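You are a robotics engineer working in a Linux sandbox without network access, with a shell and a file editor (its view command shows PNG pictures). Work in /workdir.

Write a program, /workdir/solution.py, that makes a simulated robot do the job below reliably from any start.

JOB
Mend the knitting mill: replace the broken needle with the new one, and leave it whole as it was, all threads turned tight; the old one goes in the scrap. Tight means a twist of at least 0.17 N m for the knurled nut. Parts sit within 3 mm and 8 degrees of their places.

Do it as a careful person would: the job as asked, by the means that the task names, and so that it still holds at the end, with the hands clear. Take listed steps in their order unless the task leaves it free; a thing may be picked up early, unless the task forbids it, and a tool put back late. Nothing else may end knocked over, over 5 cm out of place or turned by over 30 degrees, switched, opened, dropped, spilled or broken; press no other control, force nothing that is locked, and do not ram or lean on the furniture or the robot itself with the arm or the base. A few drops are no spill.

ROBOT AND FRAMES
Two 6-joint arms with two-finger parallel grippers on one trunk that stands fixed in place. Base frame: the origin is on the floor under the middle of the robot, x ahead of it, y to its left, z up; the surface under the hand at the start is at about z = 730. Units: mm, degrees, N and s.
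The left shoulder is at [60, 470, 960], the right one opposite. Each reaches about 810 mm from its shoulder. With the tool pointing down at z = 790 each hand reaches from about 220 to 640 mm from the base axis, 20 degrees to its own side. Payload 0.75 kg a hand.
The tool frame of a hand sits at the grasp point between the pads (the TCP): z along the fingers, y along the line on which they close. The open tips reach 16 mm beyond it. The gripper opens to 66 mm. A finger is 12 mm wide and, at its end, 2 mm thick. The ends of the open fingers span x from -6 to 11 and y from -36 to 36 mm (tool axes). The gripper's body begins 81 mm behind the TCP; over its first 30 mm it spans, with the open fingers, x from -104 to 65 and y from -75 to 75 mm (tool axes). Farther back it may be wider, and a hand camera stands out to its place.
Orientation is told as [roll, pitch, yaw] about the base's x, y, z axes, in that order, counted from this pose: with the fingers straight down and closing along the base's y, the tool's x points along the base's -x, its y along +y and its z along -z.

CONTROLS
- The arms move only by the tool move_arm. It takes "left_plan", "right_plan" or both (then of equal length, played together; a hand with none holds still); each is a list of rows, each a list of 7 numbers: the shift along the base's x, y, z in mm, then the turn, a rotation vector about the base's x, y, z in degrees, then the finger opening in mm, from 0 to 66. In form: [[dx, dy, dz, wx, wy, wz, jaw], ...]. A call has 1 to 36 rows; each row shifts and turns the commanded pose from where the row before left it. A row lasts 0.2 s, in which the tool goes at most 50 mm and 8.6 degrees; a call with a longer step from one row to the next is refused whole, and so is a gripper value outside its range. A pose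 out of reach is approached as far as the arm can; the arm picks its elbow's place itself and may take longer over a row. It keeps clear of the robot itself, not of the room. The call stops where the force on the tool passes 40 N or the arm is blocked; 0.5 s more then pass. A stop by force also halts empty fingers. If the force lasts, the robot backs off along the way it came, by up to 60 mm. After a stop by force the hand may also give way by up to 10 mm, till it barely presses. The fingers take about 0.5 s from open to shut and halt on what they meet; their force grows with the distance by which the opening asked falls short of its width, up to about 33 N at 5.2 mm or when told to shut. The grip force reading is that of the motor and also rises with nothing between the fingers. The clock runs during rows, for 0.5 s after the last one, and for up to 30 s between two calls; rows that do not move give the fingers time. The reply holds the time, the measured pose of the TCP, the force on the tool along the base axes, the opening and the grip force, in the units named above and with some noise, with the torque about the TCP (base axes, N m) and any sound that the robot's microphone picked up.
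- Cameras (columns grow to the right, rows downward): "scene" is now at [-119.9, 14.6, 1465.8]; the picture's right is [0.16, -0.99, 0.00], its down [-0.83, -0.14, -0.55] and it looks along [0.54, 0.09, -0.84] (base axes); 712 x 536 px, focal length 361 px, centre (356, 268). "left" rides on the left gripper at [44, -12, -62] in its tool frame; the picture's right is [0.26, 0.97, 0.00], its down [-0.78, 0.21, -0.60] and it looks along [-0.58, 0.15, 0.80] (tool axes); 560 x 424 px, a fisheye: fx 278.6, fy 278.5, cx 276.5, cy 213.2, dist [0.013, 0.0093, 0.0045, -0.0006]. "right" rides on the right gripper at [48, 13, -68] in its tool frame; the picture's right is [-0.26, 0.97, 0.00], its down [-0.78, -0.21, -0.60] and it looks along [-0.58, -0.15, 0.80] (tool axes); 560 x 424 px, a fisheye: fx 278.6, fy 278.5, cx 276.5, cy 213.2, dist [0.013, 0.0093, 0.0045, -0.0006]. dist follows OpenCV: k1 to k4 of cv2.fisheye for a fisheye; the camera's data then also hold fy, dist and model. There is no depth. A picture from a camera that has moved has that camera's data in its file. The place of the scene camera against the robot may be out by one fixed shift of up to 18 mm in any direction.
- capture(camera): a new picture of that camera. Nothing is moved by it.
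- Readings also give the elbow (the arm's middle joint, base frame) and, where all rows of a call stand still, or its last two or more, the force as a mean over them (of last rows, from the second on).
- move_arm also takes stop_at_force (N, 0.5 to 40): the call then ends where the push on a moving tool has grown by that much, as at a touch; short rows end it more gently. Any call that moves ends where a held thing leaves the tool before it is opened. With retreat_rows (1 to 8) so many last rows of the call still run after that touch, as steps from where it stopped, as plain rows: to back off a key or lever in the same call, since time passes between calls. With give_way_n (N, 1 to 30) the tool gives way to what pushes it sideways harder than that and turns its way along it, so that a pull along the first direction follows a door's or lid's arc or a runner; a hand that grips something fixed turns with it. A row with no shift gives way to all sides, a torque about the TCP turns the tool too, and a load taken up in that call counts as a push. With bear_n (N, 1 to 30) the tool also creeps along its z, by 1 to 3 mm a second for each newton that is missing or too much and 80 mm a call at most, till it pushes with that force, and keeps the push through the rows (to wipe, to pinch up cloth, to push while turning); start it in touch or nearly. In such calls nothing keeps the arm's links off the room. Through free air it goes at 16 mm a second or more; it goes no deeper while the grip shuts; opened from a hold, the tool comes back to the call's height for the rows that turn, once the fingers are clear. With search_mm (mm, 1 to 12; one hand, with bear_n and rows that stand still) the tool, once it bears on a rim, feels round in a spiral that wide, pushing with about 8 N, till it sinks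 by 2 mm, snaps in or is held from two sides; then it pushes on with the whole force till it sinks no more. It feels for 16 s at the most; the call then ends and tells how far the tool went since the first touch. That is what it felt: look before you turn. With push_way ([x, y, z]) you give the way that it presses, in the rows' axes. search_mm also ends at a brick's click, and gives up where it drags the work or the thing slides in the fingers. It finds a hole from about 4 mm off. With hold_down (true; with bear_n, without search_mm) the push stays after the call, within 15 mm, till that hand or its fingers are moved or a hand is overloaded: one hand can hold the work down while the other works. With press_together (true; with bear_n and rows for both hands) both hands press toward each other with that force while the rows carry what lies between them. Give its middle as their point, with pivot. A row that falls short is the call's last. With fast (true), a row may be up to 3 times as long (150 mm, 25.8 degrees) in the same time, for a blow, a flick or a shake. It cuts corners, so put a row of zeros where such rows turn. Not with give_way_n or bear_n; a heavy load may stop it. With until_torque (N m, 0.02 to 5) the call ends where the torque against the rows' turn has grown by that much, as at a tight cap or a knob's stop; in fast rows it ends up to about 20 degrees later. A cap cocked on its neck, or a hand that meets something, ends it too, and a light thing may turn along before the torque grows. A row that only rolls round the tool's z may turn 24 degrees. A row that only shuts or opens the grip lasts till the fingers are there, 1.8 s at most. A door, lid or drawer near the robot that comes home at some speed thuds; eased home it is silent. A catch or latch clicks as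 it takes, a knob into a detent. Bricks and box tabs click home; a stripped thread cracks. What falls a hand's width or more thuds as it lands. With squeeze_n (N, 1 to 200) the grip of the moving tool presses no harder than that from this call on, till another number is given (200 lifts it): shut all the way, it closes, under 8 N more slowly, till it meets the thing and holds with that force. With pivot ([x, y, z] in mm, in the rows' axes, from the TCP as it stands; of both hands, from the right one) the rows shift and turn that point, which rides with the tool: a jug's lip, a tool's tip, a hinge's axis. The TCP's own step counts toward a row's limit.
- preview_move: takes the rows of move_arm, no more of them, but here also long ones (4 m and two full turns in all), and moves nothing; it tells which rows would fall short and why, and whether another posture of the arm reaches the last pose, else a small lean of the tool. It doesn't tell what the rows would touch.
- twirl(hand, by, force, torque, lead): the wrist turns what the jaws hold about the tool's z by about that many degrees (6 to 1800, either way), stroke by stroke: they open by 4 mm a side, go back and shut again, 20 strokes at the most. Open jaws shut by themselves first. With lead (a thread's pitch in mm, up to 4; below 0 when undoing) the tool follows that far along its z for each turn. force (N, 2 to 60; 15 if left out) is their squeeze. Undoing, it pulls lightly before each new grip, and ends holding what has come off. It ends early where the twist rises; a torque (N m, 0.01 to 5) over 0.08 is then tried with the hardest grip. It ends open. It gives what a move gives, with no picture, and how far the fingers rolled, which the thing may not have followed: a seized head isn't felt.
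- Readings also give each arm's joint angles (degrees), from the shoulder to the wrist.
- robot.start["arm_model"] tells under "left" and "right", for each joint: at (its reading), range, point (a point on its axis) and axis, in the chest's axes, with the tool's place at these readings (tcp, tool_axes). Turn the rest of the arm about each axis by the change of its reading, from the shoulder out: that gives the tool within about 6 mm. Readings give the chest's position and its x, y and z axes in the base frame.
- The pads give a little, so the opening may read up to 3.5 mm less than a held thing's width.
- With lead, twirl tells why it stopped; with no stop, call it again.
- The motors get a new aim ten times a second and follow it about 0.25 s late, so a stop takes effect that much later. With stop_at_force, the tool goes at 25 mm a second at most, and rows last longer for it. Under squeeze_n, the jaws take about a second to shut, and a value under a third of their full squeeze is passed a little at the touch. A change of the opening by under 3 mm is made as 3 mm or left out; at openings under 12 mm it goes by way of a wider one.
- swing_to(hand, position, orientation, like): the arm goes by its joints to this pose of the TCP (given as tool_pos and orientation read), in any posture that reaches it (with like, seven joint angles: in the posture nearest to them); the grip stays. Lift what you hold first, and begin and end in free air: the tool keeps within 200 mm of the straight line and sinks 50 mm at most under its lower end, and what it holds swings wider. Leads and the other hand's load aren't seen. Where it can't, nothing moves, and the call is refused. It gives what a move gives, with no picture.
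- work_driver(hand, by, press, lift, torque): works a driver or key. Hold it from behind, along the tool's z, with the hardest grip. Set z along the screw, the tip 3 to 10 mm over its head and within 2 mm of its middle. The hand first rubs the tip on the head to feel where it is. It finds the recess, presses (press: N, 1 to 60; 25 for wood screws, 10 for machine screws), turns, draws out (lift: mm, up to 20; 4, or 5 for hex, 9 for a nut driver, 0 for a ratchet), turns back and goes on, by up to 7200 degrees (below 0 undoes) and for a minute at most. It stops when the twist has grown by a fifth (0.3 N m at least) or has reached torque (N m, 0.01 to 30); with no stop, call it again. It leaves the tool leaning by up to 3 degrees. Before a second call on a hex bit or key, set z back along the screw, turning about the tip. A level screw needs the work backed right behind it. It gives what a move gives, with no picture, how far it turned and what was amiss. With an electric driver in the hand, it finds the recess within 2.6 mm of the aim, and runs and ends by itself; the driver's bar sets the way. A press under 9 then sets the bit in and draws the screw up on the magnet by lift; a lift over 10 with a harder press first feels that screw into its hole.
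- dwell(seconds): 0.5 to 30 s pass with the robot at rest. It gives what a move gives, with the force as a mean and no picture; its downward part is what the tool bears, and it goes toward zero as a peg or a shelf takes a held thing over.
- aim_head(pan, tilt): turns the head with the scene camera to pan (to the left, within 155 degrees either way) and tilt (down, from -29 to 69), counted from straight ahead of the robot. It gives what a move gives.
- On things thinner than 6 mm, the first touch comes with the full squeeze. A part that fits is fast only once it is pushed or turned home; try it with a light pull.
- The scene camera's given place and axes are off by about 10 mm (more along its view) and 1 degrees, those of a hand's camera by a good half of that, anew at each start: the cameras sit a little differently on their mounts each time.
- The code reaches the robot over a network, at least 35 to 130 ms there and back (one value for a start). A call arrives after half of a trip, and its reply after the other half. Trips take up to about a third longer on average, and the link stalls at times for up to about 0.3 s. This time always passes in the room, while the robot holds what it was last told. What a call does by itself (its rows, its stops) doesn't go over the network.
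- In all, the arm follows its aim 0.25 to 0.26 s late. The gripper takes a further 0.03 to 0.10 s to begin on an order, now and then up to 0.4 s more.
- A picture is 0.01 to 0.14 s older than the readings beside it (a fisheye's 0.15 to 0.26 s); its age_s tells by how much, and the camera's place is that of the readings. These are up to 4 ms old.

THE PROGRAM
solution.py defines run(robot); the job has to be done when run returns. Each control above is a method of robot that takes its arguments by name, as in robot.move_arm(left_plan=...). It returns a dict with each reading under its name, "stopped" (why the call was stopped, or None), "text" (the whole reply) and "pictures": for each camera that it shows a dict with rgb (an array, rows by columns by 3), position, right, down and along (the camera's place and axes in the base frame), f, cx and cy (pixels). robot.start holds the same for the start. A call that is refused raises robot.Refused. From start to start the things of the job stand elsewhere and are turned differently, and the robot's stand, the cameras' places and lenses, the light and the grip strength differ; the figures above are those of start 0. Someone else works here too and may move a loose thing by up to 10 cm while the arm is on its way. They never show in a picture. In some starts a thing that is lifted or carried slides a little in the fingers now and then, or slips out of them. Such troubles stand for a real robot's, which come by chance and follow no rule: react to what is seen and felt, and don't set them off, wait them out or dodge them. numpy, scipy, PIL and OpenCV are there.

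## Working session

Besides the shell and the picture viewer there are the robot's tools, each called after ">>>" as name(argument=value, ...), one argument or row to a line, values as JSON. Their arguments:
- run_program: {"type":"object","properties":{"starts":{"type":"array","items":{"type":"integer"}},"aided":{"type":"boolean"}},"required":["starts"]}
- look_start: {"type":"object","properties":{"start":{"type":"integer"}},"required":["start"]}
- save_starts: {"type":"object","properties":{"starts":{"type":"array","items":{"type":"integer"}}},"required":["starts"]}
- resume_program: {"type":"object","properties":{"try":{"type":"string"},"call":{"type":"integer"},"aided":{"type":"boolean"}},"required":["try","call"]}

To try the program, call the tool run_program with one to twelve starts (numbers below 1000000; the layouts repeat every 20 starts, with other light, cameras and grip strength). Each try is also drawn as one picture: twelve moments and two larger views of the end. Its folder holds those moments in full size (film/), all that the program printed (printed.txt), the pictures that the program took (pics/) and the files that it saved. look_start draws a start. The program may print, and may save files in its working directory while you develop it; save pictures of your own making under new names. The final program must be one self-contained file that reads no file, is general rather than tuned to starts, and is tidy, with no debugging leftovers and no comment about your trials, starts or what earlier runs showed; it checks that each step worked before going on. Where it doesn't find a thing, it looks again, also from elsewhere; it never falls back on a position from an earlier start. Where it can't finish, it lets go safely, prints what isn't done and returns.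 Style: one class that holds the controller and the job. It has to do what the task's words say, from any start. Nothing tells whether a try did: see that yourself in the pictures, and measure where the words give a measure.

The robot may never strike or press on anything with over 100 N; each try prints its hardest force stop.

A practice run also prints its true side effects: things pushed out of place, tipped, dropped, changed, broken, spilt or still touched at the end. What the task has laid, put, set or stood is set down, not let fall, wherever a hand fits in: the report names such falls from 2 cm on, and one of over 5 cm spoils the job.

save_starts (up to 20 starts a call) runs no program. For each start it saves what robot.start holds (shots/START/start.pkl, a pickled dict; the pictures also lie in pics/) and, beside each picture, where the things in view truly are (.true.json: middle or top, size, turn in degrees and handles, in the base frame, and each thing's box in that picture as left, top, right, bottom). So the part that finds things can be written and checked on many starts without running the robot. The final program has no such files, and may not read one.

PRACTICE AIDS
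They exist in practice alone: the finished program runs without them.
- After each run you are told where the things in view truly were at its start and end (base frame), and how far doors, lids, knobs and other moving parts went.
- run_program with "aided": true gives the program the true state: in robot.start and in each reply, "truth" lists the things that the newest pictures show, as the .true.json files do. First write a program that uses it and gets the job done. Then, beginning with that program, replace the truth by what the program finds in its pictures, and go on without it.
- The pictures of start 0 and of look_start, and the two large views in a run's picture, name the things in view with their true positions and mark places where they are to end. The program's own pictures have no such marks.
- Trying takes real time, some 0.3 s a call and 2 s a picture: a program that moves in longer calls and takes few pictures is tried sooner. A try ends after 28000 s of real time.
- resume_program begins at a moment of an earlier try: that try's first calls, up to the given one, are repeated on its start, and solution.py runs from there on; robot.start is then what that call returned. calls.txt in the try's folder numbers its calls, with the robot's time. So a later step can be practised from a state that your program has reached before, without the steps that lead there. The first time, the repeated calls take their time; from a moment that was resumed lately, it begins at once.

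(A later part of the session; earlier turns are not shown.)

```bash
cd /workdir && wc -l src/*.py && cat src/g_job.py
```

```text
  285 src/a_geo.py
  195 src/b_parts.py
  167 src/c_vis.py
  247 src/d_core.py
  139 src/e_move.py
  430 src/f_skill.py
  297 src/g_job.py
 1760 total
    # Finding

    def overview(self, pan):
        if abs(self.reply["head pan, tilt"][0] - pan) + abs(self.reply["head pan, tilt"][1] - 54) > 2:
            self.reply = self.robot.aim_head(pan=pan, tilt=54)
            self.reply = self.robot.dwell(seconds=0.5)
        if self.latest is None or self.latest[0] != self.reply["t"]:
            self.latest = self.reply["t"], self.capture("scene")
        return self.latest[1]

    def find(self, name):
        """Look for a large thing with the head, first where it was, then all over the table."""
        headings = []
        if name == "mill" and self.known(name):
            headings = [heading(self.where(name)) + angle for angle in range(-60, 61, 30)]
        for shot in map(self.overview, (0, 20, -20)):
            if self.known(name) and self.sight(shot, name) or self.spot(shot, name, headings):
                return
        raise Trouble(f"the {name} isn't to be seen")

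    def map_table(self):
        """Note where the head sees the bare table or things that it knows, and where the sheet stands behind them."""
        shot = self.overview(0)
        cells = np.stack(np.meshgrid(*[edges[1:] - CELL / 2 for edges in GRID], TABLE_Z, indexing="ij"), -1)[:, :, 0]
        C = put(inv(self.viewpoint(shot)), cells)
        colour = cast(self.split(shot, None)[1], unit(C.reshape(-1, 3)))[1].reshape(C.shape[:2])
        green = sample(colour_map(shot, GREEN, 1.5), project(shot.lens, C)) > 0.4
        self.table = ndimage.binary_closing(green | (colour != GREEN) & (colour != FINGER), iterations=3)
        ends = np.where(self.table, cells[..., 0], 0).max(0)
        self.sheet = np.where(ndimage.minimum_filter1d(ends, 21) > 450, ends, 800)

    def orange_slots(self, shot):
        stems = np.array([put(slot_pose(k), [(-2, 0, z) for z in range(48, 72, 3)]) for k in range(12)])
        C = put(self.seen_from(shot, "mill"), stems)
        image = ndimage.maximum_filter(colour_map(shot, ORANGE, 0.5), 3)
        return (sample(image, project(shot.lens, C)) * in_view(shot, C)).mean(1)

    def middle(self, name):
        return put(self.where(name), corners_of(self.things[name].shape).mean(0))

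    def inspect(self, point, away, slant=0):
        """Take a close picture of a place with the nearer hand, from another side after each mishap."""
        hand = min(HANDS, key=lambda h: norm(point - SHOULDER[h]) + 999 * len(self.parts_on(h)))
        self.withdraw(partner(hand))
        self.arms[hand].jaw = 60.0
        self.face(hand, point, away, (30, -30, 0)[self.mishaps % 3], slant)
        return self.capture(hand)

    def lose(self, name):
        if self.known(name):
            self.things[name].last = self.where(name)
        self.settle(name, None, None)

    def in_tray(self, shot):
        floor = put(self.seen_from(shot, "tray"), np.mgrid[-56:57, -37:38, 6:7].reshape(3, -1).T)
        orange = sample(colour_map(shot, ORANGE, 0.5), project(shot.lens, floor)[None])[0] * in_view(shot, floor)
        return (orange > 0.6).sum() > 60

    def locate(self, name):
        """Look for a part with the hands: in its seats, round its last place, and then farther and farther off."""
        thing = self.things[name]
        seats = ([(thing.parent, thing.T)] if thing.parent and self.known(name) else []) + thing.seats[:-3:-1]
        self.lose(name)
        for parent, T in seats:
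            self.settle(name, parent, T, thing.play * np.array([1, 1, 4, 2, 2, 2]))
            shot = self.inspect(self.middle(name), 70)
            if self.sight(shot, parent) and self.sight(shot, name, SURE_FIT - 0.05):
                return
            self.settle(name, None, None)
        if name == "old needle" and self.in_tray(self.inspect(self.middle("tray"), 90)):
            thing.parent = "tray"
            return
        places = [(xy, GREEN) for xy in [thing.last[:2, 3], *product((240, 350, 460), range(-360, 361, 180))]]
        places += [(self.where("mill")[:2, 3], PINK)] * (name in NUTS and self.things["ring"].parent == "mill")
        for xy, ground in sorted(places, key=lambda place: norm(place[0] - thing.last[:2, 3])):
            if (self.spot(self.inspect(np.r_[xy, LEVELS[ground]], 150), name, ground=ground)
                    and self.spot(self.inspect(self.middle(name), 100, 36), name, ground=ground)):
                return
        raise Trouble(f"the {name} isn't to be found")

    def recover(self, name, afresh):
        """Get the hands clear after a mishap, and find out how things stand now; afresh gives up a grasp."""
        self.mishaps += 1
        for hand in sorted(HANDS, key=lambda h: not self.parts_on(h)):
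            self.get_clear(hand)
        if self.slot is None:
            return
        for large in ("mill", "tray", "stand"):
            self.find(large)
        if self.things[name].parent in HANDS:
            self.loosen(name, 8, 5)
            if not afresh:
                return
            self.park(name)
        self.locate(name)

    # The job

    def survey(self, name):
        """Find the things and the broken needle, and learn how the arms and their cameras truly stand."""
        for hand in HANDS:
            self.sight(self.capture(hand), hand)
        for hand in HANDS:
            self.withdraw(hand)
        for part, T in HOME.items():
            self.settle(part, "mill", T)
        self.settle("new needle", "stand", IN_STAND[0])
        self.things["new needle"].seats = [("stand", T) for T in IN_STAND]
        for large in ("mill", "tray", "stand"):
            self.find(large)
        votes = np.zeros(12)
        for hand in HANDS:
            for swing, opening in ((-35, 24), (45, 50)):
                self.arms[hand].jaw = float(opening)
                self.face(hand, put(self.where("mill"), (0, 0, 100)), 140, swing)
                shot = self.capture(hand)
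                self.sight(shot, hand)
                if self.sight(shot, "mill"):
                    votes += self.orange_slots(shot)
            self.withdraw(hand)
        if votes.max() < 0.5:
            raise Trouble(f"the {name} isn't to be seen")
        self.map_table()
        self.slot = slot_pose(votes.argmax())
        self.things["mill"].shape = mill_shape(votes.argmax())
        self.settle(name, "mill", self.slot)

    def turn_guide_aside(self, name):
        """Pull the yarn guide, with the other hand on the mill, and rest it in its socket, turned off the ring."""
        seats = [HOME[name] @ turn("z", a) for a in (90, -90)]
        if self.things[name].parent == "mill" and abs(heading(self.things[name].T)) < 45:
            way, P = self.with_helper(name, self.holds(name, "mill", seats, 12))
            helper, lever = partner(way.hand), (78 + put(P, (0, 0, 16))[0]) / 176
            self.touch(helper, P)
            self.hold_down(helper, P, HOLDS[0])
            self.grip(way.hand, name, way.G)
            for push in HOLDS:
                if push > HOLDS[0]:
                    self.hold_down(helper, P, push)
                if self.lift(way.hand, name, way.G, 5 + push * lever):
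                    break
            else:
                raise Trouble("the guide won't come")
            self.lift_off(helper)
        way = self.fetch(name, "mill", seats)
        self.seat(way.hand, name, way.goal, 2, 5)

    def undo_nut(self, name):
        thing = self.things[name]
        if thing.parent == "mill":
            hand = self.over_nut(name)
            for _ in range(MOST_STROKES):
                self.regrip(hand, name, STROKE)
                self.turn_nut(hand, name, -STROKE)
                if self.height(name) > THREAD - 0.1 and self.lift(hand, name, self.nut_grasp(hand, name), 2):
                    break
            else:
                raise Trouble(f"the {name} won't come off")
        if thing.parent or self.where(name)[2, 3] > TABLE_Z + 40:
            self.park(name)

    def take_ring_off(self, name):
        if self.things[name].parent:
            self.park(name)

    def scrap_needle(self, name):
        """Lower the broken needle into the tray, as flat as the hand allows, and let go."""
        thing = self.things[name]
        if thing.parent == "tray":
            return
        way = self.fetch(name, "tray", [flat(0, 0, 3, end + yaw) @ T for T, _ in thing.lays
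                                        for end in (0, 180) for yaw in range(-60, 61, 20)])
        hand = way.hand
        self.travel(hand, raised(self.where("tray") @ way.goal @ inv(thing.T), 50))
        self.look(hand, "tray", name)
        P = self.where("tray") @ way.goal
        self.line(hand, raised(P @ inv(thing.T), 8))
        self.sink(hand, name, P, -2, 0)
        self.let_go(hand, name, "tray", way.goal)
        self.lose(name)
        if not self.in_tray(self.capture(hand)):
            raise Trouble(f"the {name} isn't in the tray")
        thing.parent = "tray"

    def tell_front(self, name):
        """Find out which way the needle faces in its stand, whose two ends look alike."""
        shot, votes = self.inspect(self.middle(name), 80), []
        if not self.sight(shot, "stand"):
            raise Trouble("the stand isn't where it was")
        for T in IN_STAND:
            self.settle(name, "stand", T, [0.5, 0.5, 0.5, 1, 1, 1])
            fit = self.measure(shot, name, *self.expected(shot, name))
            votes.append(fit.count * fit.share)
        self.settle(name, "stand", IN_STAND[np.argmax(votes)])
        if max(votes) < 1.3 * min(votes) + 5:
            raise Trouble(f"the front of the {name} isn't to be made out")

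    def fit_needle(self, name):
        if self.things[name].parent == "stand":
            self.tell_front(name)
        self.seat(self.fetch(name, "mill", [self.slot]).hand, name, self.slot)

    def fit_ring(self, name):
        """Put the ring back, if possible the same way round, though both its halves look alike."""
        seats = [HOME[name], HOME[name] @ turn("z", 180)]
        way = self.fetch(name, "mill", seats[:1] if self.holds(name, "mill", seats[:1]) else seats)
        self.seat(way.hand, name, way.goal)

    def do_up_nut(self, name):
        """Start a nut on its stud, run it down and turn it tight."""
        if self.things[name].parent == "mill":
            self.settle(name, "mill", raised(HOME[name], np.clip(self.height(name) - 1, 0, THREAD)))
            hand = self.over_nut(name)
        else:
            way = self.fetch(name, "mill", [HOME[name] @ turn("z", a) for a in range(0, 360, 30)])
            hand = way.hand
            self.enter(hand, name, way.goal)
            self.settle(name, "mill", raised(HOME[name], THREAD))
            self.turn_nut(hand, name, STROKE)
        for _ in range(MOST_STROKES):
            self.regrip(hand, name, -STROKE)
            if self.tighten(hand, name):
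                break
        else:
            raise Trouble(f"the {name} won't get tight")
        self.let_go(hand, name, "mill", HOME[name], [0.3, 0.3, 3, 0.5, 0.5, 0])
        self.roll(hand, 0)
        self.look(hand, "mill", name)
        if self.height(name) > 2.5:
            raise Trouble(f"the {name} isn't down")
        self.settle(name, "mill", HOME[name])

    def snap_home(self, name):
        """Press on the guide till it snaps, right over its axis, since it binds otherwise."""
        top = put(HOME[name], (0, 0, 62))
        ways = [(self.ease(hand, T, 40), hand, T) for hand in HANDS for T in self.presses(hand, top)[:1]]
        if not ways:
            raise Trouble(f"no hand can press the {name}")
        _, hand, T = max(ways, key=lambda way: way[0])
        P = inv(self.where("mill")) @ T
        self.touch(hand, P)
        for push in range(4, 21, 2):
            if not self.press(hand, P, push) or "snap" in self.sound:
                break
        self.lift_off(hand)
        if "snap" not in self.sound:
            raise Trouble(f"the {name} won't snap home")

    def fit_guide(self, name):
        thing = self.things[name]
        if thing.parent != "mill" or norm(gap(HOME[name], thing.T)) > 8:
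            self.seat(self.fetch(name, "mill", [HOME[name]]).hand, name, HOME[name], 2, 5)
        if "snap" not in self.sound:
            self.snap_home(name)
        self.doubt("thing", name, [0.5, 0.5, 2, 0.5, 0.5, 0.5])
        shot = self.inspect(self.middle(name), 70)
        if not (self.sight(shot, "mill") and self.sight(shot, name)) or norm(gap(HOME[name], thing.T)[:3]) > 3:
            raise Trouble(f"the {name} isn't home")

    def attempt(self, step, name):
        """Do a step, and after a mishap look again and try once more."""
        for tries in range(8):
            try:
                if tries:
                    self.recover(name, tries == 3)
                step(name)
                return True
            except (Trouble, self.robot.Refused) as trouble:
                print(f"{step.__name__}: {trouble}")
        return False

    def leave(self, hand):
        """Set down what a hand still holds, and take it away."""
        self.get_clear(hand)
        for name in self.parts_on(hand):
            self.park(name)
        self.withdraw(hand)

    def work(self):
        steps = [(self.survey, "old needle"), (self.turn_guide_aside, "guide"), *[(self.undo_nut, nut) for nut in NUTS],
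                 (self.take_ring_off, "ring"), (self.scrap_needle, "old needle"), (self.fit_needle, "new needle"),
                 (self.fit_ring, "ring"), *[(self.do_up_nut, nut) for nut in NUTS], (self.fit_guide, "guide")]
        while steps and self.attempt(*steps[0]):
            steps.pop(0)
        for hand in HANDS:
            try:
                self.leave(hand)
            except (Trouble, self.robot.Refused) as trouble:
                print(f"leave: {trouble}")
        for step, name in steps:
            print(f"Not done: {step.__name__.replace('_', ' ')} ({name})")
        if not steps:
            print("The mill is mended.")


def run(robot):
    Mender(robot).work()
```

```bash
cd /workdir && cat src/f_skill.py
```

```text
    # Planning

    @staticmethod
    def ease(hand, T, lift):
        """How comfortably a hand takes a pose, backs away and rises from it, or minus infinity if it can't."""
        if put(T, FINGERS)[:, 2].min() < TABLE_Z:
            return -np.inf
        q, above, behind = (inverse(hand, P) for P in (T, raised(T, lift), T @ pose((0, 0, -50))))
        least = min(leeway(q), leeway(above), leeway(behind) + 3, 24)
        return least - 25 * T[2, 2] - abs(q[5]) / 30 if least > 3 else -np.inf

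    def holds(self, name, parent=None, goals=(), count=4, taker=None):
        """Some ways to take a part and bring it to one of these poses on a parent, the best first.

        A taker is a hand that gets the part from the other one.
        """
        thing, ways, found = self.things[name], [], []
        start, base = self.where(name), self.where(parent) if parent else np.eye(4)
        others = [*thing.spare, *thing.pinches * (thing.parent is None and not taker)] * (parent != "mill")
        grasps = [(G, 0) for G in thing.grasps] + [(G, 50) for G in others]
        for hand in [taker] if taker else [thing.parent] if thing.parent in HANDS else HANDS:
            clearance = self.room(hand, thing.opening, (name, partner(hand)), {})
            held = thing.parent == hand and not taker
            for G, flaw in [(inv(thing.T), 0)] if held else grasps:
                first = [] if held or taker else [start @ G]
                merit = min((self.ease(hand, T, thing.clear + 25) for T in first), default=99)
                for goal in (goals or [None]) if merit > -np.inf else ():
                    last = [] if goal is None else [base @ goal @ G]
                    flatness = 0 if goal is None else 40 * (1 - abs(goal[2, 2]))
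                    least = min([merit] + [self.ease(hand, T, thing.clear + 25) for T in last])
                    ways.append((least + flatness - flaw, hand, G, goal, first + last, clearance))
        for merit, hand, G, goal, tools, clearance in sorted(ways, key=lambda way: -way[0]):
            if merit == -np.inf or sum(way.merit >= merit + 20 for way in found) >= count:
                break
            if any(way.hand == hand and way.G is G for way in found):
                continue
            space = min((clearance(T @ pose((0, 0, -back))) for T in tools for back in (0, 15)), default=5)
            if space > 0.5:
                found.append(Record(merit=merit + 4 * min(space, 5), hand=hand, G=G, goal=goal))
        return sorted(found, key=lambda way: -way.merit)

    def meeting(self, name, giver, taker):
        """A pose of a part in the air at which it can pass from one grasp to another, or None."""
        body = hand_shape(self.things[name].opening)
        between, points = inv(giver.G) @ taker.G, skin(body)
        for T in (between, between @ pose((0, 0, -25)), pose((0, 0, 25)) @ between):
            if any(distance(body, put(D, points), 4) < 3.5 for D in (T, inv(T))):
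                return None
        turns = Rotation.random(20000, self.rng).as_matrix()
        inward = [(turns @ way.G[:3, 2]) @ [1, -2 * np.sign(SHOULDER[way.hand][1]), -2] for way in (giver, taker)]
        places = [pose((self.rng.uniform(340, 440), self.rng.uniform(-80, 80), 1000), R)
                  for R in turns[np.argsort(-np.minimum(*inward))[:200]]]
        merits = [min(self.ease(way.hand, P @ way.G, 0) for way in (giver, taker)) for P in places]
        return places[np.argmax(merits)] if max(merits) > 0 else None

    def relay(self, name, parent, goals):
        """Ways in which the hands hold a part in turn, till one of them can bring it to its goal."""
        def extended(way, chains):
            for taker, *later in chains:
                meeting = self.meeting(name, way, taker) if taker.hand != way.hand else None
                if meeting is not None:
                    return [way, Record(**vars(taker), meeting=meeting), *later]

        ends = [way for hand in HANDS for way in self.holds(name, parent, goals, 99, hand)]
        starts, chains = self.holds(name, count=99), [[way] for way in sorted(ends, key=lambda way: -way.merit)]
        for _ in range(3):
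            for chain in filter(None, (extended(way, chains) for way in starts)):
                return chain
            ways = [Record(hand=hand, G=G) for hand in HANDS for G in self.things[name].spare]
            chains = list(filter(None, (extended(way, chains) for way in ways)))
        return []

    def presses(self, hand, point):
        """Poses in which a hand's shut fingers bear on a point of the mill, the best first."""
        clearance, point, found = self.room(hand, 0, [partner(hand)]), put(self.where("mill"), point), []
        for swing, lean, roll in product((-30, 0, 30), (5, 20, 35, 50, 65), (-40, 0, 40)):
            T = grasp(point, bearing(hand, point) + swing, lean) @ turn("z", roll)
            tips = put(T, FINGERS)
            T = pose(point - tips[tips[:, 2] < tips[:, 2].min() + 1].mean(0)) @ T
            if self.ease(hand, T, 40) > -np.inf and clearance(raised(T, 8)) > 5.5:
                found.append((self.ease(hand, T, 40), T))
        return [T for _, T in sorted(found, key=lambda way: -way[0])]

    def with_helper(self, name, ways):
        """The way to take a part that leaves the other hand the best place to hold the mill down, and that place."""
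        body, found = hand_shape(self.things[name].opening), []
        points = {hand: [(abs(angle), T) for angle in (-30, -45, -60, 65, -75, 78, -105, 105, -118, 120)
                         for T in self.presses(partner(hand), put(turn("z", angle), (69, 0, 90)))]
                  for hand in {way.hand for way in ways}}
        for way in ways:
            tool = self.where(name) @ way.G
            swept = [(body, T) for T in (tool, raised(tool, 40), tool @ pose((0, 0, -45)))]
            clearance = self.room(partner(way.hand), 0, [*self.things, way.hand], other=swept)
            angle, T = next(((angle, T) for angle, T in points[way.hand] if clearance(T) > 16), (None, None))
            if angle:
                found.append((way.merit - angle / 3, way, inv(self.where("mill")) @ T))
        if not found:
            raise Trouble(f"the hands can't hold the mill and the {name}")
        return max(found, key=lambda choice: choice[0])[1:]

    def footprint(self, name, T):
        points, middle = skin(self.things[name].shape)[::5], corners_of(self.things[name].shape).mean(0)
        return put(T, np.r_[points, (points[::3] + middle) / 2, [middle]])[:, :2]

    def elbow_room(self, name, spared=()):
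        """A function that tells how far a part at a pose keeps from all else on the table and from the table's ends."""
        others = [self.footprint(n, self.where(n)) for n, thing in self.things.items()
                  if n != name and self.known(n) and thing.parent not in HANDS]
        away = ndimage.distance_transform_edt(np.histogram2d(*np.concatenate(others + list(spared)).T, GRID)[0] == 0)
        away = CELL * np.minimum(away, 3 * ndimage.distance_transform_edt(np.pad(self.table, 1))[1:-1, 1:-1])
        own = np.c_[self.footprint(name, np.eye(4)), np.zeros(len(self.footprint(name, np.eye(4))))]
        return lambda T: away[cells_of(put(T, own))].min()

    def parking(self, name):
        """A way to take a part and to set it on the table, well away from all else and from the ring's place."""
        thing, now = self.things[name], self.where(name)
        ring_follows = name in NUTS and self.things["ring"].parent == "mill"
        room = self.elbow_room(name, [self.footprint("ring", self.parking("ring").goal)] if ring_follows else [])
        for (lay, rest), way in product(thing.lays, self.holds(name, count=12)):
            clearance, found = self.room(way.hand, thing.opening, (name, partner(way.hand)), {}), []
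            for x, y, swing in product(range(280, 541, 20), range(-500, 501, 20), (-40, -20, 0, 20, 40)):
                shift = bearing(way.hand, np.array([x, y, 0])) - bearing(way.hand, now[:3, 3])
                P = flat(x, y, TABLE_Z, heading(now @ inv(lay)) + shift + swing)
                if room(P @ rest) > 20:
                    merit = min(room(P @ rest), 70) / 2.5 - norm(P[:2, 3] - now[:2, 3]) / 40 + min(x - 340, 0) / 6
                    found.append((merit + self.ease(way.hand, P @ lay @ way.G, 60), P))
            for merit, P in sorted(found, key=lambda place: -place[0]):
                if merit > -np.inf and clearance(raised(P @ lay @ way.G, 20)) > 20:
                    way.goal, way.rest = P @ lay, P @ rest
                    return way
        raise Trouble(f"there is no room on the table for the {name}")

    # Handling

    def root(self, name):
        parent = self.things[name].parent
        return self.root(parent) if parent in self.things else name

    def look(self, hand, *names):
        for name in self.parts_on(hand):
            self.check_grip(hand, name)
        shot = self.capture(hand)
        for name in names:
            if not self.sight(shot, name) and self.things[name].parent != partner(hand):
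                raise Trouble(f"the {name} isn't where it was")

    def close_in(self, hand, name, G, opening):
        """Bring the hand before a pose on a thing, and look at the thing from there."""
        if self.where(partner(hand))[2, 3] < 990 and self.arms[partner(hand)].jaw:
            self.withdraw(partner(hand))
        self.arms[hand].jaw = float(opening)
        for _ in range(3):
            T = self.where(name) @ G @ pose((0, 0, -45))
            self.travel(hand, T)
            self.look(hand, self.root(name))
            if norm(gap(T, self.where(name) @ G @ pose((0, 0, -45)))[:3]) < 12:
                return

    def holding(self, hand, name):
        return min(abs(self.opening(hand) - width) for width in self.things[name].widths) < 2.5

    def check_grip(self, hand, name):
        if not self.holding(hand, name):
            raise Trouble(f"the {name} isn't between the fingers")

    def take_over(self, hand, name, G):
        """Note that the fingers have shut on a part, which squares it but for its place between the pads."""
        off = untwist(inv(self.where(name) @ G) @ self.where(hand)) * [1, 0, 1, 0, 1, 0]
        self.loosen(self.root(name), 1, 0.5)
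        self.settle(name, hand, inv(G @ twist(off)))
        self.doubt("thing", name, [0.5, 0.3, 0.5, 0.7, 1, 0.7], G)

    def grip(self, hand, name, G):
        self.close_in(hand, name, G, self.things[name].opening)
        T = self.where(name) @ G
        self.reach(hand, T @ pose((0, 0, -30)), 1.3)
        self.line(hand, T, step=8)
        if norm(gap(self.where(hand), T)[:3]) > 9:
            raise Trouble(f"the fingers can't get round the {name}")
        self.reach(hand, T, 1.0, tries=3)
        if put(T, FINGERS)[:, 2].min() < TABLE_Z + 1.2:
            self.line(hand, raised(T, -3), push=0)
        self.jaws(hand, 0)
        self.check_grip(hand, name)

    def touch(self, hand, P):
        """Set the shut fingers on the mill, at a pose in its frame."""
        self.close_in(hand, "mill", raised(P, 25) @ pose((0, 0, 25)), 0)
        self.reach(hand, raised(self.where("mill") @ P, 10), 1.3)
        self.line(hand, raised(self.where("mill") @ P, -2), push=0)
        self.loosen("mill", 1, 0.5)

    def press(self, hand, P, force):
        """Bear on the mill at a pose in its frame; False if the robot's own force limit ended that."""
        done = self.line(hand, raised(self.where("mill") @ P, -2), push=force, rest=4)
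        if norm(gap(self.where("mill") @ P, self.where(hand))[:3]) > 8:
            raise Trouble(f"the {hand} hand slid off the mill")
        return done

    def hold_down(self, hand, P, force):
        while not self.press(hand, P, force) and force > 2:
            force -= 2

    def lift_off(self, hand):
        """Take the fingers off what they press on, and away."""
        self.line(hand, raised(self.where(hand), 30), push=0)
        self.arms[hand].jaw = 30.0
        self.withdraw(hand)

    def draw(self, hand, name, P, height, most):
        """Pull a part straight up to a height over the pose P, harder only while it stays put."""
        start, helper, pull, now = self.where(hand), self.where(partner(hand)), 0.0, gap(P, self.where(name))[2]
        while now < height:
            step = np.clip(height + 2 - now, 6, 12 if now > 3.5 else 6)
            self.line(hand, raised(P, now + step) @ inv(self.things[name].T), push=-pull)
            before, now = now, gap(P, self.where(name))[2]
            pull = 0.0 if now - before > 3 else pull + 2.0
            if pull > most or gap(helper, self.where(partner(hand)))[2] > 2.5:
                self.line(hand, start, push=0)
                return False
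        return True

    def height(self, name):
        """How far a part on the mill stands over its place."""
        return self.things[name].T[2, 3] - HOME[name][2, 3]

    def rise(self, hand, name):
        """Lead the ring up along the needles, level and well centred, since it would catch under their hooks."""
        thing, T = self.things[name], inv(self.where("mill") @ HOME[name]) @ self.where(name)
        first = max(thing.mouth + 4, T[2, 3] + 60 * norm(T[:2, 2]))
        for height in np.arange(first, max(thing.clear, first + 1), 11):
            self.look(hand, "mill", name)
            P = self.where("mill") @ HOME[name] @ flat(0, 0, height, heading(T))
            self.reach(hand, P @ inv(thing.T), 0.9, thing.T)

    def lift(self, hand, name, G, most=8):
        """Take the gripped part off the place where it is."""
        thing = self.things[name]
        parent, T, hooked = thing.parent, thing.T, name == "ring" and thing.parent == "mill"
        depth = max(thing.mouth - self.height(name), 2) if hooked else thing.mouth if parent else 8
        self.take_over(hand, name, G)
        if not self.draw(hand, name, self.where(name), depth, most):
            self.settle(name, parent, T)
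            return False
        thing.seats = [(parent, T)] if parent else []
        if hooked:
            self.rise(hand, name)
        self.line(hand, raised(self.where(hand), 20))
        self.check_grip(hand, name)
        return True

    def pick_up(self, name, way):
        if self.things[name].parent not in HANDS:
            self.grip(way.hand, name, way.G)
            if not self.lift(way.hand, name, way.G):
                raise Trouble(f"the {name} won't come")

    def hand_over(self, name, way):
        giver, thing = partner(way.hand), self.things[name]
        self.withdraw(way.hand)
        self.travel(giver, way.meeting @ inv(thing.T))
        self.check_grip(giver, name)
        self.grip(way.hand, name, way.G)
        self.take_over(way.hand, name, way.G)
        self.jaws(giver, thing.opening)
        self.line(giver, self.where(giver) @ pose((0, 0, -50)), step=10)
        self.withdraw(giver)
        self.check_grip(way.hand, name)

    def fetch(self, name, parent=None, goals=()):
        """Get a part into a hand that can bring it to one of these poses on a parent."""
        stands = self.things[name].parent is None and self.where(name)[2, 2] > 0.9
        ways = self.holds(name, parent, goals)[:1] or not stands and self.relay(name, parent, goals)
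        if not ways:
            self.park(name)
            ways = self.holds(name, parent, goals)[:1] or self.relay(name, parent, goals)
        if not ways:
            raise Trouble(f"no hand can carry the {name}")
        self.pick_up(name, ways[0])
        for way in ways[1:]:
            self.hand_over(name, way)
        return ways[-1]

    def sink(self, hand, name, P, height, most, mouth=-99):
        """Lower a part to a height over the pose P, pushing harder only while it stays put.

        Below the mouth of a seat, the part is left to find its own way.
        """
        push, now = 0.0, gap(P, self.where(name))[:3]
        while now[2] > height + 1:
            aim = pose((*(0.7 * now[:2] * (now[2] < mouth - 3)), now[2] - np.clip(now[2] - height, 4, 7)))
            self.line(hand, aim @ P @ inv(self.things[name].T), push=push)
            self.check_grip(hand, name)
            before, now = now, gap(P, self.where(name))[:3]
            push += 2.0 * (before[2] - now[2] < 1.5)
            if push > most:
                return False
        return True

    def enter(self, hand, name, seat):
        """Lead a part into the mouth of its seat on the mill, feeling round it if need be."""
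        thing = self.things[name]
        thing.seats.append(("mill", seat))

        def tool(T, height):
            return self.where("mill") @ raised(T, height) @ inv(thing.T)

        self.travel(hand, tool(seat, thing.clear + 16))
        self.look(hand, "mill", name)
        if thing.clear > thing.mouth:
            self.reach(hand, tool(seat, thing.clear + 5), 1.2, thing.T)
        for attempt in range(10):
            shifted = pose(0.8 * np.sqrt(max(attempt - 1, 0)) * turn("z", 137 * attempt)[:3, 0]) @ seat
            self.line(hand, tool(shifted, thing.mouth + 5))
            self.look(hand, "mill", name)
            self.reach(hand, tool(shifted, thing.mouth + 4), 0.9, thing.T)
            if self.sink(hand, name, self.where("mill") @ shifted, thing.inside, thing.push, thing.mouth):
                return
            self.loosen(name, 3, 3)
        raise Trouble(f"the {name} won't go into its seat")

    def let_go(self, hand, name, parent, T, sigma=np.zeros(6)):
        self.line(hand, self.where(hand), push=0)
        self.jaws(hand, self.things[name].opening)
        self.settle(name, parent, T, sigma)
        self.line(hand, self.where(hand) @ pose((0, 0, -45)), step=10)

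    def seat(self, hand, name, seat, most=4, tolerance=3):
        """Put the part in the hand into its seat, let go, and see that it sits there."""
        self.enter(hand, name, seat)
        self.sink(hand, name, self.where("mill") @ seat, 1, most, self.things[name].mouth)
        self.let_go(hand, name, "mill", seat, [1, 1, 2, 1, 1, 1])
        self.look(hand, "mill", name)
        off = untwist(inv(seat) @ self.things[name].T)
        if norm(off[:3]) > tolerance or norm(off[3:]) > 5:
            raise Trouble(f"the {name} doesn't sit in its place")
        self.settle(name, "mill", seat)

    def park(self, name):
        """Stand a part on a free place of the table."""
        thing, way = self.things[name], self.parking(name)
        hand, P = way.hand, way.goal
        self.pick_up(name, way)
        self.travel(hand, raised(P @ inv(thing.T), 25))
        self.look(hand, name)
        self.line(hand, raised(P @ inv(thing.T), 7))
        self.sink(hand, name, P, -2, 0)
        off = gap(P, self.where(name))
        self.let_go(hand, name, None, moved(way.rest, off * [1, 1, 0, 0, 0, 1]))
        self.loosen(name, 1.5, 2)
        thing.seats = []
        self.look(hand, name)

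    def nut_grasp(self, hand, name):
        """The grasp of a nut from above, with the wrist turned as it is."""
        return turn("z", heading(inv(self.where(name)) @ self.where(hand) @ DOWN)) @ self.things[name].grasps[0]

    def slide_out(self, name):
        """Slide the mill a little away from the robot's platform by a nut, so that the fingers can turn round that."""
        ways = [way for way in self.holds(name, count=12) if abs((self.where(name) @ way.G)[1, 1]) > 0.85]
        for way in ways[:1]:
            self.grip(way.hand, name, way.G)
            shift = pose((NEAREST_NUT + 10 - self.where(name)[0, 3], 0, 0))
            self.line(way.hand, shift @ self.where(way.hand), step=3)
            self.things["mill"].T = shift @ self.where("mill")
            self.loosen("mill", 6, 5)
            self.let_go(way.hand, name, "mill", self.things[name].T)
            self.look(way.hand, "mill")

    def over_nut(self, name):
        """Bring a hand's open fingers round a nut on its stud; tell which hand that is."""
        if self.where(name)[0, 3] < NEAREST_NUT:
            self.slide_out(name)
        for way in self.holds(name, count=1):
            self.close_in(way.hand, name, way.G, self.things[name].opening)
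            self.line(way.hand, self.where(name) @ way.G, step=8)
            return way.hand
        raise Trouble(f"no hand can turn the {name}")

    def regrip(self, hand, name, wrist):
        """Open the fingers round a nut, wind the wrist to an angle, centre them on the nut and shut them again."""
        self.jaws(hand, self.things[name].opening)
        self.roll(hand, wrist)
        self.look(hand, "mill")
        T = self.where(name) @ self.nut_grasp(hand, name)
        if norm(gap(self.where(hand), T)[:2]) > 7:
            raise Trouble("the mill has moved")
        self.reach(hand, T, 1.2, tries=3)
        self.jaws(hand, 0)
        self.check_grip(hand, name)

    def turn_nut(self, hand, name, wrist):
        """Turn the gripped nut till the wrist is at an angle, and note how high that leaves it on its thread."""
        before = self.joints(hand)[5]
        self.roll(hand, wrist)
        height = self.height(name) - PITCH * (self.joints(hand)[5] - before) / 360
        self.things[name].T = raised(HOME[name], np.clip(height, 0, THREAD))
        self.loosen("mill", 1, 0.5)

    def tighten(self, hand, name):
        """Turn the gripped nut on for a stroke, in ever smaller steps as it comes home; True once it is tight.

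        A twist that stays firm without rising counts too: it is as much as the fingers and the mill's feet can bear.
        """
        twists = [0.0] * max(TIGHT)
        while self.joints(hand)[5] < STROKE - 5 and len(twists) < 90:
            step = 2 if twists[-1] > SNUG else max(12, 360 * (self.height(name) - 1) / PITCH)
            self.turn_nut(hand, name, min(inverse(hand, self.arms[hand].command)[5] + step, STROKE))
            twists.append(self.reply[hand + "_moment"][2])
            if any(np.mean(twists[-steps:]) > least for steps, least in TIGHT.items()):
                return True
        return False

    def get_clear(self, hand):
        """Back a hand away from the work, with the part that it still holds."""
        for name in self.parts_on(hand):
            if not self.holding(hand, name):
                self.lose(name)
        if self.room(hand, self.opening(hand))(self.where(hand)) < 25:
            if not self.parts_on(hand):
                self.jaws(hand, min(self.opening(hand) + 10, 66))
                ways = [raised(self.where(hand), up) @ pose((0, 0, -back)) for up, back in ((5, 45), (40, 0), (0, 0))]
                self.line(hand, max(ways, key=lambda T: min(leeway(inverse(hand, T)), 0)), step=10, push=0)
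            for name in self.parts_on(hand):
                seats = [self.where(parent) @ T for parent, T in self.things[name].seats[-1:] if self.known(parent)]
                P = next((P for P in seats if norm(gap(P, self.where(name))[:2]) < 6), self.where(name))
                if not self.draw(hand, name, P, gap(P, self.where(name))[2] + 35, 6):
                    self.let_go(hand, name, "mill", inv(self.where("mill")) @ self.where(name), [2, 2, 2, 2, 2, 2])
        self.withdraw(hand)
```

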